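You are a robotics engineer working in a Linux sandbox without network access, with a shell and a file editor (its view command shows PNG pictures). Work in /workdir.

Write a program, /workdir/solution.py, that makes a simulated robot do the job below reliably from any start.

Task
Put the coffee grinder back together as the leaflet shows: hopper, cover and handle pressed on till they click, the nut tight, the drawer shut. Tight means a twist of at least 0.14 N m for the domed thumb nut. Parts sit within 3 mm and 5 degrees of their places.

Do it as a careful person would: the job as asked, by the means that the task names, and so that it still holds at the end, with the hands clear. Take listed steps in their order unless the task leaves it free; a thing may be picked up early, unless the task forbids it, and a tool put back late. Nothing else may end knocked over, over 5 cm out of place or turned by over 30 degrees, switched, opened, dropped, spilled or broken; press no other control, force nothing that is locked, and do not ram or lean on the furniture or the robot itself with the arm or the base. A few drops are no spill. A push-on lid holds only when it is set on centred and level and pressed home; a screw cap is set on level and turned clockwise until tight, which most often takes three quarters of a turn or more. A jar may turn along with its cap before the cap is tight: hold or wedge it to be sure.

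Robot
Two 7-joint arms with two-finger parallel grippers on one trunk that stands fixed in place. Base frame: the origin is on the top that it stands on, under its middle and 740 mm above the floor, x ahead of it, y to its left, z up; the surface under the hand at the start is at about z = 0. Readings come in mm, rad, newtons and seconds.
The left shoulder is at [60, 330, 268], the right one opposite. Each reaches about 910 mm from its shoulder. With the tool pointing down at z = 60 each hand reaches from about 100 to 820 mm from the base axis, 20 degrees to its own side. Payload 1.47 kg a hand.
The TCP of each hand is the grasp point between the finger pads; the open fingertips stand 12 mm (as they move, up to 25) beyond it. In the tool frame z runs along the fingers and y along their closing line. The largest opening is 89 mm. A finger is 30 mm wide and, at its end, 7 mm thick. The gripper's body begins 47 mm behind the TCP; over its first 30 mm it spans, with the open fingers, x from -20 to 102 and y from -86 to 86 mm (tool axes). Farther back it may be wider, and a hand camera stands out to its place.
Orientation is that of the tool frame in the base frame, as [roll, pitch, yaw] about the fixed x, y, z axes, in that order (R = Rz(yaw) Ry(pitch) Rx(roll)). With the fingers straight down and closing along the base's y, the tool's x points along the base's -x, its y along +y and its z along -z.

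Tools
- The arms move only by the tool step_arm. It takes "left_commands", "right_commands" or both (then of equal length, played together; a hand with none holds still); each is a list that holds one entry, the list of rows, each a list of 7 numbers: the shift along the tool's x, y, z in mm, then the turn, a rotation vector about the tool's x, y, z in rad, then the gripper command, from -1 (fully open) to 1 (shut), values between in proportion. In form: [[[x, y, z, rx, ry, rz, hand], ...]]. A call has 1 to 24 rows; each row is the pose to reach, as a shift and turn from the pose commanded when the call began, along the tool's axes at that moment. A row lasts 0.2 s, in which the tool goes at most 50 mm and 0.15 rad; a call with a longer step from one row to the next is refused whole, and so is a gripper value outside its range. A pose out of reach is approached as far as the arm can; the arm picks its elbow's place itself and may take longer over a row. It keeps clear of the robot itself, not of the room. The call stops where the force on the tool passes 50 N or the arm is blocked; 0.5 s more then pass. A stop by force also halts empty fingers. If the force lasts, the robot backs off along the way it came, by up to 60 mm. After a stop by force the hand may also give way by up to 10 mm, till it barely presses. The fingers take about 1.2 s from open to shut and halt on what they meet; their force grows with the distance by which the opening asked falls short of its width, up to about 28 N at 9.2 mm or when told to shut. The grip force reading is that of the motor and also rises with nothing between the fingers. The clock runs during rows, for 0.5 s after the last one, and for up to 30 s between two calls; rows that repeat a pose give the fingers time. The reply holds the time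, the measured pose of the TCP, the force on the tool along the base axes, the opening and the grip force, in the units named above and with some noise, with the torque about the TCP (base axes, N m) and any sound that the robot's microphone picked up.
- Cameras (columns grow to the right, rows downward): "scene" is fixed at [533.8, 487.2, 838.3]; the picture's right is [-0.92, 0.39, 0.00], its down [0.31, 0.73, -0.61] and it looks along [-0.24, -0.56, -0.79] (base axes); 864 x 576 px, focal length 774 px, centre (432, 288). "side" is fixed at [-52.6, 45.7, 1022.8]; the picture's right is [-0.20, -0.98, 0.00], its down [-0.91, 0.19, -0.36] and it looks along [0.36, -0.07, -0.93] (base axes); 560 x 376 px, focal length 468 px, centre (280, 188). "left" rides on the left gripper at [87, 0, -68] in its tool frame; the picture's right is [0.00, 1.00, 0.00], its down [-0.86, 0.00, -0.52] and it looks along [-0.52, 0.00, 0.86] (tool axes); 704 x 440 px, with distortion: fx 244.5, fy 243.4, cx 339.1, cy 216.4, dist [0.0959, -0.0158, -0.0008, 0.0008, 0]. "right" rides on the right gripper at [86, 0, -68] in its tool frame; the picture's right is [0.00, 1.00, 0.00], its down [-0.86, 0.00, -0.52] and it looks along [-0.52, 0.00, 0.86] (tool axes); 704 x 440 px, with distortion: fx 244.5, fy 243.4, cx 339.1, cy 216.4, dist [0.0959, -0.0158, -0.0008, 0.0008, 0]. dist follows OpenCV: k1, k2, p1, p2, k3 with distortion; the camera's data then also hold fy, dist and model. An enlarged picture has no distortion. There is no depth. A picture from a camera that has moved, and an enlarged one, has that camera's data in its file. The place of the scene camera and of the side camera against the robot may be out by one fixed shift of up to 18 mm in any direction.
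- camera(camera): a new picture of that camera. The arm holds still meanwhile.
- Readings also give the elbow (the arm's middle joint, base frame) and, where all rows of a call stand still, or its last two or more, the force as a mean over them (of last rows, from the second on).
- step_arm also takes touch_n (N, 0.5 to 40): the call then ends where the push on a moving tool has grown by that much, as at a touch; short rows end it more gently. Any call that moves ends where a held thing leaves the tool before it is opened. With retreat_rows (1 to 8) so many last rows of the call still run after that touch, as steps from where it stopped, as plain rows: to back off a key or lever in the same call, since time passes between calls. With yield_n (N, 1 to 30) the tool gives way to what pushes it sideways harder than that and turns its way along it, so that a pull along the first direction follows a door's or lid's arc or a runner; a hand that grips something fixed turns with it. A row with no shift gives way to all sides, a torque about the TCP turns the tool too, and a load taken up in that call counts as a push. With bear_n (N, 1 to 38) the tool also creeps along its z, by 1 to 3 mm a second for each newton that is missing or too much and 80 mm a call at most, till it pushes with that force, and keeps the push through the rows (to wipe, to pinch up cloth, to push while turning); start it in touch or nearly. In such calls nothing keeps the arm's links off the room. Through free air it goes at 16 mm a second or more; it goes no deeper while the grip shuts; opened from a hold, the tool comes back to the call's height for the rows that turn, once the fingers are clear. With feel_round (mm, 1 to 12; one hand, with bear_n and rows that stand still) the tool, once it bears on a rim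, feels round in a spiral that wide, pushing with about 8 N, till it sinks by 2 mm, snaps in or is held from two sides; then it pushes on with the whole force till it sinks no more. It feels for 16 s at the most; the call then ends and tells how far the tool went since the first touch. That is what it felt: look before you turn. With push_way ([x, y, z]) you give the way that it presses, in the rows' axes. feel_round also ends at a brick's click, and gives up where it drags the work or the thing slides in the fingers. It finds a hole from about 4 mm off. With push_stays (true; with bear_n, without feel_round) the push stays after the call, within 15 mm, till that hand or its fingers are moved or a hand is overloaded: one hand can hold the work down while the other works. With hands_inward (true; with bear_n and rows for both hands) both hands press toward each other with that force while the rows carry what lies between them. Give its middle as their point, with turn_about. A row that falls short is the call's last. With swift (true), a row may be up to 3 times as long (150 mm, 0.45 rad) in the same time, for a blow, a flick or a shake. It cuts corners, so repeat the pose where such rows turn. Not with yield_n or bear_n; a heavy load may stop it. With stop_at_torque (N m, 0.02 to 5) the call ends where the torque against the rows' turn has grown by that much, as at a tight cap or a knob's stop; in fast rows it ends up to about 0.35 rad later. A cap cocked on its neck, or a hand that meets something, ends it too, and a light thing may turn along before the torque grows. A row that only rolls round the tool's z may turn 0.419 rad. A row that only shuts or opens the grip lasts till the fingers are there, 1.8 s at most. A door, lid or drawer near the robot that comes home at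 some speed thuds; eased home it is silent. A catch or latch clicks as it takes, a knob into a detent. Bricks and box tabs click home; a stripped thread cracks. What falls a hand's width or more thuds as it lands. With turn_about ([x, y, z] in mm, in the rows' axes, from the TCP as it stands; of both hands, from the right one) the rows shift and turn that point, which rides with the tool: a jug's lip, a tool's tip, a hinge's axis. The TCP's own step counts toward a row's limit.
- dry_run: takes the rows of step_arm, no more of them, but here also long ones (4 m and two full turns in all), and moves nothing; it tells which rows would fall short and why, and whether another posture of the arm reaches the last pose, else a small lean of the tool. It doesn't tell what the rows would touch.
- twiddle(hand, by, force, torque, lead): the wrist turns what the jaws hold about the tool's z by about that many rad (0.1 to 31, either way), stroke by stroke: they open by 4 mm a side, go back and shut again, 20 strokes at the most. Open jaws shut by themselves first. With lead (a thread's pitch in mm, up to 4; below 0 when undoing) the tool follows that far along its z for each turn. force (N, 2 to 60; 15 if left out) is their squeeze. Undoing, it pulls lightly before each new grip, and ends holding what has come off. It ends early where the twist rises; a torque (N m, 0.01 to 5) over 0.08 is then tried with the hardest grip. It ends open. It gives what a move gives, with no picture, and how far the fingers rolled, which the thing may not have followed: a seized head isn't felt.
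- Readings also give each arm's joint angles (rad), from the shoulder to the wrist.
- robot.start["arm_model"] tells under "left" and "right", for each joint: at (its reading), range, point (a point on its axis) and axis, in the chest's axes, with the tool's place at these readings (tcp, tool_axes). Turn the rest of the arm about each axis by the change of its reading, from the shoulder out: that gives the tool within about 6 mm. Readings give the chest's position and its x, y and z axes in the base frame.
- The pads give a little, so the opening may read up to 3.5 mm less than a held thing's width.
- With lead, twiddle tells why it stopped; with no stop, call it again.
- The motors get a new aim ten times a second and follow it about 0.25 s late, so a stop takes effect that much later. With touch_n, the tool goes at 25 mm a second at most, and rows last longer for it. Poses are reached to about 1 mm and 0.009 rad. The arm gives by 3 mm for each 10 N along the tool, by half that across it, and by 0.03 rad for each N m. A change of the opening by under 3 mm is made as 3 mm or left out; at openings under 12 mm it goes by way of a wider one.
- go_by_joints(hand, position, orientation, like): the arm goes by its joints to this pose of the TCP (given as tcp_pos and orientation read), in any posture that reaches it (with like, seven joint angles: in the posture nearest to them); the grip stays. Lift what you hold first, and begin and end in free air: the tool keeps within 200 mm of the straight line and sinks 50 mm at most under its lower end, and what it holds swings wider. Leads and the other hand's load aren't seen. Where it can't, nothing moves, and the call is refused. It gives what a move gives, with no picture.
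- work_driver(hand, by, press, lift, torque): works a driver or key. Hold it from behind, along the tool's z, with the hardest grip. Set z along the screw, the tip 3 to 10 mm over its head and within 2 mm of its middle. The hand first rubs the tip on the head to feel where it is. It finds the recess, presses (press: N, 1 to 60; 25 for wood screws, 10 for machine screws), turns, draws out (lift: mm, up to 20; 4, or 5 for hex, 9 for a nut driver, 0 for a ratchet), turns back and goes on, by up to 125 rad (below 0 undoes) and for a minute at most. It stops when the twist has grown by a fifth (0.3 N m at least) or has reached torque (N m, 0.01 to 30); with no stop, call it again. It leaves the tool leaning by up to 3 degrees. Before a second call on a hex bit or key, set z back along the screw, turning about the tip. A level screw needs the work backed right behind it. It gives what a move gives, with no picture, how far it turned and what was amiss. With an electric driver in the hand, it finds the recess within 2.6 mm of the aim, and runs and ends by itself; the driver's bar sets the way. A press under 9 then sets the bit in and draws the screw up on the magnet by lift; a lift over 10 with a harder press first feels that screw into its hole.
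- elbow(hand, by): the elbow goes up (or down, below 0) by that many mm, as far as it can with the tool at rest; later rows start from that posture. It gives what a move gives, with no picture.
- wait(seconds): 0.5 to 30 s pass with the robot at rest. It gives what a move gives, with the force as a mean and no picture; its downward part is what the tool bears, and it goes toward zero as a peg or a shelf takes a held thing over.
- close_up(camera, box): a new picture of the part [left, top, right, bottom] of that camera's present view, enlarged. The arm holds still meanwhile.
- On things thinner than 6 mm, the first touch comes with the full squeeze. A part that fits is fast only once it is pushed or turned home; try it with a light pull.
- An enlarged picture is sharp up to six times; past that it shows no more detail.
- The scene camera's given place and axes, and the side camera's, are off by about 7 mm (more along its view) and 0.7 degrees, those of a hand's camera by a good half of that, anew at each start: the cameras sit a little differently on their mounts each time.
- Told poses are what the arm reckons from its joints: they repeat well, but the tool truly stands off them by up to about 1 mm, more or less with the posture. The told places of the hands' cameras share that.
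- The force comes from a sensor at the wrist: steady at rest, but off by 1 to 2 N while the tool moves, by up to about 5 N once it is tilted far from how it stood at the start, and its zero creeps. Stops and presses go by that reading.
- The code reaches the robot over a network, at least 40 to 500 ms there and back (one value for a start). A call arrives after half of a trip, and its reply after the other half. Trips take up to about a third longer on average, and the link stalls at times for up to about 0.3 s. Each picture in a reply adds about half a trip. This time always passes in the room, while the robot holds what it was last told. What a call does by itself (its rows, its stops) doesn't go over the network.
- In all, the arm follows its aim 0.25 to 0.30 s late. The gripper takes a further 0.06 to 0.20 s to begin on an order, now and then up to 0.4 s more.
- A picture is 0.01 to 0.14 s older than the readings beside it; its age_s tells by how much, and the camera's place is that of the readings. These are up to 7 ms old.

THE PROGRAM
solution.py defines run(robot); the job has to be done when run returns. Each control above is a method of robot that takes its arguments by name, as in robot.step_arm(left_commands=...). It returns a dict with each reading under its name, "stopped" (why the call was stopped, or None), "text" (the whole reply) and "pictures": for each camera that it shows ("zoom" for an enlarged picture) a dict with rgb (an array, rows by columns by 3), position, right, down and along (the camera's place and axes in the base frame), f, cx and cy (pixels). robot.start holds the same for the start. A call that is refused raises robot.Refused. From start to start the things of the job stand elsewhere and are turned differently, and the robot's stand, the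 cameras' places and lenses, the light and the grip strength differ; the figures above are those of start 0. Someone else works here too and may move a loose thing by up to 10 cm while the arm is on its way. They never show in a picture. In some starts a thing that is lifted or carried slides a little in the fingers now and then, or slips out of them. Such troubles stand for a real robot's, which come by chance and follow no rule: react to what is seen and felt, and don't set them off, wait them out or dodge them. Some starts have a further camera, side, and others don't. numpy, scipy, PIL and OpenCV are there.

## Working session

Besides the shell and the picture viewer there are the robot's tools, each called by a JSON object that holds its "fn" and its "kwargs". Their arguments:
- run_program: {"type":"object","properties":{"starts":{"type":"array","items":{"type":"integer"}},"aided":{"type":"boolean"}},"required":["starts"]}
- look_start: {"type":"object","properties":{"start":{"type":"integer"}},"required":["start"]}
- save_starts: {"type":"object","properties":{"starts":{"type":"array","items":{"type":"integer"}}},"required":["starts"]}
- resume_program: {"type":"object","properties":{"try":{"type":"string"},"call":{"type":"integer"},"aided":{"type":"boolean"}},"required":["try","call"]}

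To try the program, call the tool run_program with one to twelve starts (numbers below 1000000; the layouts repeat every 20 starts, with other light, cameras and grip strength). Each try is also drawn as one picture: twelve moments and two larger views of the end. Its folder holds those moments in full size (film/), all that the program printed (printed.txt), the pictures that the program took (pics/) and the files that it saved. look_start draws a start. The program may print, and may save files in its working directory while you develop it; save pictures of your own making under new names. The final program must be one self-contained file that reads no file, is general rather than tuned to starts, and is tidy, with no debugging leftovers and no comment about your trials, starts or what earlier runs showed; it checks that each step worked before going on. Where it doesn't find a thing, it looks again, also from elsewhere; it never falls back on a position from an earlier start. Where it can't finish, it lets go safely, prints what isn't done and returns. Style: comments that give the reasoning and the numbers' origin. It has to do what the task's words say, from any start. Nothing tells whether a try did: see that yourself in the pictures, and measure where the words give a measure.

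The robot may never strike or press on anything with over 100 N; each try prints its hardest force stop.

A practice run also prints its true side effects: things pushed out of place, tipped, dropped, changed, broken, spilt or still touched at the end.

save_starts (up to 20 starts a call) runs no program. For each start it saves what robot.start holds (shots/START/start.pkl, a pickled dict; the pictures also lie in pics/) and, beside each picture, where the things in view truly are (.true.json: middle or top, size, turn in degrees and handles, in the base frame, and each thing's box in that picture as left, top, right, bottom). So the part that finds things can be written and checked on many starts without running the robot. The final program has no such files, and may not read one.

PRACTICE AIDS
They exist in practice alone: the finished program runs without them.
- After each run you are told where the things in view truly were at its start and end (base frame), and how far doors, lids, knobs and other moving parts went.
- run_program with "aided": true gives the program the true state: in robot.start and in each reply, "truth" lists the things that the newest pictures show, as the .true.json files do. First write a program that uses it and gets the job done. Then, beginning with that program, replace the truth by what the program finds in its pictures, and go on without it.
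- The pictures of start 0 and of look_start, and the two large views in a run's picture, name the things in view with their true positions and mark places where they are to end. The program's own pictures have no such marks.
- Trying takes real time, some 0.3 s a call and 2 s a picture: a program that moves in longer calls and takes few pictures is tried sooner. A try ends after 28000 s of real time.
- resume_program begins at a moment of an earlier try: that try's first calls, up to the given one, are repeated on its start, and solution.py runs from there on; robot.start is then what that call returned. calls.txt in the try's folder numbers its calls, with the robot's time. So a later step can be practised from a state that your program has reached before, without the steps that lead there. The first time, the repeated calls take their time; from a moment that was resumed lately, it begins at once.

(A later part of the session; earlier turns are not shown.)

{"fn": "resume_program", "kwargs": {"try": "runs/077_start138", "call": 332, "aided": true}}

```text
start 138: the program ran to its end; ended at 2784 s after 1259 calls; force stops 0; side effects: none; picture: runs/080_start138/film.png
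truly, at the start (base frame, mm): grounds drawer middle [243.0, -253.0, 29.0], turned 52.0 degrees; burr ring middle [293.0, 32.0, 26.0], turned -114.0 degrees; burr spindle middle [475.0, -180.0, 86.0], turned -90.0 degrees; knurled collar middle [475.0, -250.0, 20.0], turned -90.0 degrees; fibre washer middle [415.0, -250.0, 20.0], turned -90.0 degrees; grinder crank middle [394.0, -311.0, 18.0], turned -39.0 degrees; bean hopper middle [415.0, 96.0, 32.0], turned -179.0 degrees; hopper cover middle [274.0, -83.0, 29.0], turned -138.0 degrees; domed thumb nut middle [475.0, -329.0, 10.0], turned -103.0 degrees; crank handle middle [414.0, 195.0, 17.0], turned -42.0 degrees; blue hand towel middle [208.0, -487.0, 585.0], its own corners [[335.0, -486.0, 433.0], [98.0, -479.0, 444.0], [73.0, -490.0, 456.0], [343.0, -497.0, 461.0]], 6% lying open; grinder housing middle [420.0, -55.0, 58.0], turned -90.0 degrees; coffee grinder leaflet middle [637.0, -109.0, 133.0], turned -91.0 degrees; coffee grinder work board middle [365.0, -55.0, 21.0], turned -90.0 degrees
truly, at the end (base frame, mm): grounds drawer middle [404.0, -55.0, 39.0], turned -90.0 degrees; burr ring middle [422.0, -54.0, 99.0], turned -97.0 degrees; burr spindle middle [385.0, 69.0, 19.0], turned 59.0 degrees; knurled collar middle [475.0, -250.0, 20.0], turned -90.0 degrees; fibre washer middle [415.0, -250.0, 20.0], turned -90.0 degrees; grinder crank middle [394.0, -311.0, 18.0], turned -39.0 degrees; bean hopper middle [415.0, 96.0, 32.0], turned -179.0 degrees; hopper cover middle [161.0, 85.0, 19.0], turned -168.0 degrees; domed thumb nut middle [475.0, -329.0, 10.0], turned -103.0 degrees; crank handle middle [414.0, 195.0, 17.0], turned -42.0 degrees; coffee grinder leaflet middle [637.0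, -109.0, 133.0], turned -91.0 degrees; grinder housing middle [421.0, -55.0, 58.0], turned -90.0 degrees; coffee grinder work board middle [365.0, -55.0, 21.0], turned -90.0 degrees; blue hand towel middle [208.0, -487.0, 585.0], its own corners [[335.0, -486.0, 433.0], [98.0, -479.0, 444.0], [73.0, -490.0, 456.0], [343.0, -497.0, 461.0]], 6% lying open
cal 0.37123809363365357 [420.7 -54.4  10.3] y0.2 t0.0 [-1.   1.2  4.4] y0.3 t0.2
grip 0.0 [ 475.7 -179.4  140.8] y-60.0 t180.0 [ 477.5 -178.9  140.9] y-60.2 t179.7
first 0.16944411669063117 [-12.6  -7.1   3.9] y-0.2 t7.2
[2] find_load [415.93 -40.91 265.81] [403.2 -17.1 194.6] y-91.3 t20.7 TRUE [428.0, -67.0, 224.0] y-102.0 t11
[2]     0.24 7 [403.2 -17.1 194.6] y-91.3 t20.7
[2]     0.17 14 [433.  -78.6 153.8] y-90.1 t10.5
[2]     0.16 8 [418.9 -47.8 160.4] y-89.6 t2.9
[2]     0.15 8 [420.5 -49.6 166.9] y-89.7 t2.0
[2]     0.15 8 [420.  -49.4 165.3] y-89.6 t2.2
[108] While making safe: the spindle does not go in
[110] find_load [ 483.48 -184.03  205.77] [ 492.7 -201.1  132.1] y-90.6 t14.7 TRUE [490.0, -197.0, 172.0] y-105.0 t16
[110]     0.21 15 [ 492.7 -201.1  132.1] y-90.6 t14.7
[110]     0.2 16 [ 494.5 -202.9  140.1] y-90.6 t15.6
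[110]     0.19 12 [ 493.9 -201.6  137.3] y-90.5 t14.4
[110]     0.18 3 [ 473.3 -169.5  121.5] y-89.8 t1.9
[110]     0.17 9 [ 493.  -201.6  132.8] y-90.6 t15.0
[225] While making safe: the spindle does not go in
[225] let_go True
[235] safe None 20.0 TRUE [385.0, 69.0, 19.0] y59.0 t95 real 548
[370] Trying again: the spindle can't be found
[372] let_go False
[499] Trying again: the spindle can't be found
[501] let_go False
[626] Trying again: the spindle can't be found
[628] let_go False
[760] Trying again: the spindle can't be found
[762] let_go False
[886] Trying again: the spindle can't be found
[888] let_go False
[1002] Trying again: the spindle can't be found
[1004] let_go False
[1134] Trying again: the spindle can't be found
[1136] let_go False
[1256] Trying again: the spindle can't be found
[1258] let_go False
[1259] spindle step False real 2563
```

```bash
cd /workdir && cp dev/final_v4.py solution.py; d=$(ls -d runs/0*138 | tail -1); echo $d; cut -c1-200 $d/log.txt | head -70
```

```text
runs/080_start138
[2 640s] find_load [415.93 -40.91 265.81] [403.2 -17.1 194.6] y-91.3 t20.7 TRUE [428.0, -67.0, 224.0] y-102.0 t11
[2 640s]     0.24 7 [403.2 -17.1 194.6] y-91.3 t20.7
[2 640s]     0.17 14 [433.  -78.6 153.8] y-90.1 t10.5
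[2 640s]     0.16 8 [418.9 -47.8 160.4] y-89.6 t2.9
[2 640s]     0.15 8 [420.5 -49.6 166.9] y-89.7 t2.0
[2 640s]     0.15 8 [420.  -49.4 165.3] y-89.6 t2.2
[5 647s]   force [ 474.  -174.2  210.5] [ 0.1  0.2 -0.7]
[12 663s]   force [ 474.  -175.1  176. ] [ 0.3 -0.3  0.8]
[19 672s]   force [ 475.1 -175.3  175.5] [ 0.  -0.1  0.6]
[26 681s]   force [ 473.7 -174.3  175.3] [0.2 0.1 0.8]
[30 686s]   force [ 472.5 -175.7  175.4] [0.  0.2 0.7]
[37 696s]   force [ 474.7 -173.7  175.6] [ 0.4 -0.3  0.4]
[44 705s]   force [ 475.9 -177.2  175.5] [0.4 0.1 0.8]
[50 713s]   force [ 472.4 -172.7  174.9] [0.4 0.  0.6]
[57 722s]   force [ 473.3 -176.3  175.3] [0.1 0.2 0.6]
[64 731s]   force [ 474.9 -172.8  175.2] [0.4 0.5 0.9]
[71 740s]   force [ 476.1 -174.7  175.3] [ 0.1 -0.4  0.5]
[78 750s]   force [ 472.6 -173.7  175.2] [0.1 0.3 0.7]
[85 759s]   force [ 475.7 -178.2  175.2] [0.5 0.1 0.9]
[92 769s]   force [ 472.4 -171.3  174. ] [-0.2  0.7  0.6]
[99 778s]   force [ 471.5 -175.9  174.8] [0.4 0.  0.3]
[106 787s]   force [ 476.  -173.6  174.8] [0.  0.2 0.8]
[108 790s] While making safe: the spindle does not go in
[110 792s] find_load [ 483.48 -184.03  205.77] [ 492.7 -201.1  132.1] y-90.6 t14.7 TRUE [490.0, -197.0, 172.0] y-105.0 t16
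[110 792s]     0.21 15 [ 492.7 -201.1  132.1] y-90.6 t14.7
[110 792s]     0.2 16 [ 494.5 -202.9  140.1] y-90.6 t15.6
[110 792s]     0.19 12 [ 493.9 -201.6  137.3] y-90.5 t14.4
[110 792s]     0.18 3 [ 473.3 -169.5  121.5] y-89.8 t1.9
[110 792s]     0.17 9 [ 493.  -201.6  132.8] y-90.6 t15.0
[112 798s]   force [ 474.4 -181.9  215.4] [-0.2  0.1 -1.1]
[118 809s]   force [ 475.  -183.3  198.4] [ 0.  -0.1  0.4]
[125 822s]   force [ 475.6 -183.7  181.7] [0.  0.  0.4]
[132 831s]   force [ 475.8 -184.3  181.6] [0.2 0.  0.2]
[139 840s]   force [ 474.9 -182.5  181.9] [0.6 0.3 0.5]
[146 849s]   force [ 473.8 -183.5  181.6] [0.5 0.3 0.3]
[153 858s]   force [ 477.  -183.6  181.6] [ 0.5 -0.1  0.5]
[160 868s]   force [ 476.9 -185.7  181.3] [-0.3 -0.1  0.5]
[167 877s]   force [ 475.  -181.4  181.6] [-0.1  0.1  0.5]
[174 886s]   force [ 475.  -185.7  181.7] [0.  0.1 0.6]
[181 896s]   force [ 475.8 -182.   181.8] [ 0.2 -0.1  0.4]
[188 905s]   force [ 477.2 -184.2  181.7] [ 0.1 -0.4  0.6]
[195 914s]   force [ 473.8 -182.9  181.8] [ 0.2 -0.1  0.9]
[202 923s]   force [ 477.5 -186.8  183.2] [0.3 0.2 0.1]
[209 933s]   force [ 473.3 -179.6  181.7] [ 0.2 -0.4  0.5]
[216 942s]   force [ 473.2 -185.3  181.6] [0.5 0.  0.3]
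[223 952s]   force [ 477.5 -182.5  181.8] [-0.2 -0.4  0.4]
[225 955s] While making safe: the spindle does not go in
[225 955s] let_go True
[234 971s]   peek housing [421.0, -55.0, 58.0] y-90.0 t0 | hopper [415.0, 96.0, 32.0] y-179.0 t0 | cover [161.0, 85.0, 19.0] y-168.0 t0 | spindle [385.0, 69.0, 19.0] y59.0 t95 | crank [394.0, -311.0, 
[235 971s] safe None 20.0 TRUE [385.0, 69.0, 19.0] y59.0 t95 real 548
[247 992s]  matches spindle True (0.15 e9 [422.  49.  17.] t95) (0.05 e-7 [221.  85.  18.] t100) (0.06 e-11 [222.  51.  17.] t97)
[254 1004s]  matches spindle True (0.09 e-0 [438.  37.  18.] t106) (0.09 e-2 [429.  44.  16.] t93) (0.06 e-7 [449.  31.  17.] t94)
[301 1072s]  matches spindle True (0.04 e-11 [ 206. -427.    7.] t99) (0.03 e-11 [ 203. -430.    5.] t90) (0.05 e-11 [ 238. -427.    7.] t97)
[311 1103s]  matches spindle True (0.05 e-14 [473. -68. 115.] t94) (0.04 e-16 [443.  -6. 116.] t92) (0.03 e-16 [387. -16. 112.] t95)
[364 1185s]  matches spindle True (0.15 e6 [539.  16.   5.] t91) (0.10 e-0 [392.  77.  17.] t90) (0.08 e-5 [  95. -458.    5.] t94)
[370 1207s]  matches spindle True (0.11 e2 [543.  29.  10.] t91) (0.03 e-12 [558.  15.   9.] t92) (0.05 e-14 [508. -17.  22.] t95)
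[370 1207s] Trying again: the spindle can't be found
[372 1212s] let_go False
[373 1212s]   peek housing [421.0, -55.0, 58.0] y-90.0 t0 | hopper [415.0, 96.0, 32.0] y-179.0 t0 | cover [161.0, 85.0, 19.0] y-168.0 t0 | spindle [385.0, 69.0, 19.0] y59.0 t95 | crank [394.0, -311.0,
[387 1233s]  matches spindle True (0.07 e-6 [227. 153.  20.] t100) (0.04 e-19 [228.  66.  21.] t95) (0.02 e-26 [233.  42.  21.] t95)
[430 1301s]  matches spindle True (0.11 e4 [115. 255.   8.] t93) (0.07 e-9 [ 119. -288.   11.] t90) (0.02 e-10 [ 226. -427.    5.] t99)
[440 1329s]  matches spindle True (0.05 e-15 [473. -69. 115.] t96) (0.04 e-16 [387. -14. 115.] t100) (0.04 e-16 [443.  -6. 116.] t91)
[493 1414s]  matches spindle True (0.13 e3 [540.  15.   3.] t91) (0.08 e-2 [394.  77.  18.] t88) (0.08 e-5 [ 139. -452.    8.] t96)
[499 1436s]  matches spindle True (0.13 e4 [539.  -8.   4.] t97) (0.11 e1 [543.  31.  11.] t90) (0.10 e-1 [504. -20.  16.] t94)
[499 1436s] Trying again: the spindle can't be found
[501 1440s] let_go False
[502 1440s]   peek housing [421.0, -55.0, 58.0] y-90.0 t0 | hopper [415.0, 96.0, 32.0] y-179.0 t0 | cover [161.0, 85.0, 19.0] y-168.0 t0 | spindle [385.0, 69.0, 19.0] y59.0 t95 | crank [394.0, -311.0,
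[516 1461s]  matches spindle True (0.17 e18 [382.  73.  19.] t97) (0.05 e-12 [228. 146.  17.] t97)
[524 1475s]  matches spindle True (0.13 e6 [419.  50.  18.] t93) (0.11 e2 [373.  77.  21.] t92) (0.10 e1 [383.  72.  21.] t93)
[564 1537s]  matches spindle True (0.04 e-8 [ 490. -425.    7.] t101) (0.04 e-9 [ 531. -426.    7.] t100) (0.06 e-12 [ 149. -413.    9.] t90)
```

```bash
cd /workdir && md5sum solution.py dev/final_v4.py runs/077_start139/solution.py
```

```text
5e45ca16eced300a4ffe4b2cb081dfe6  solution.py
5e45ca16eced300a4ffe4b2cb081dfe6  dev/final_v4.py
5e45ca16eced300a4ffe4b2cb081dfe6  runs/077_start139/solution.py
```

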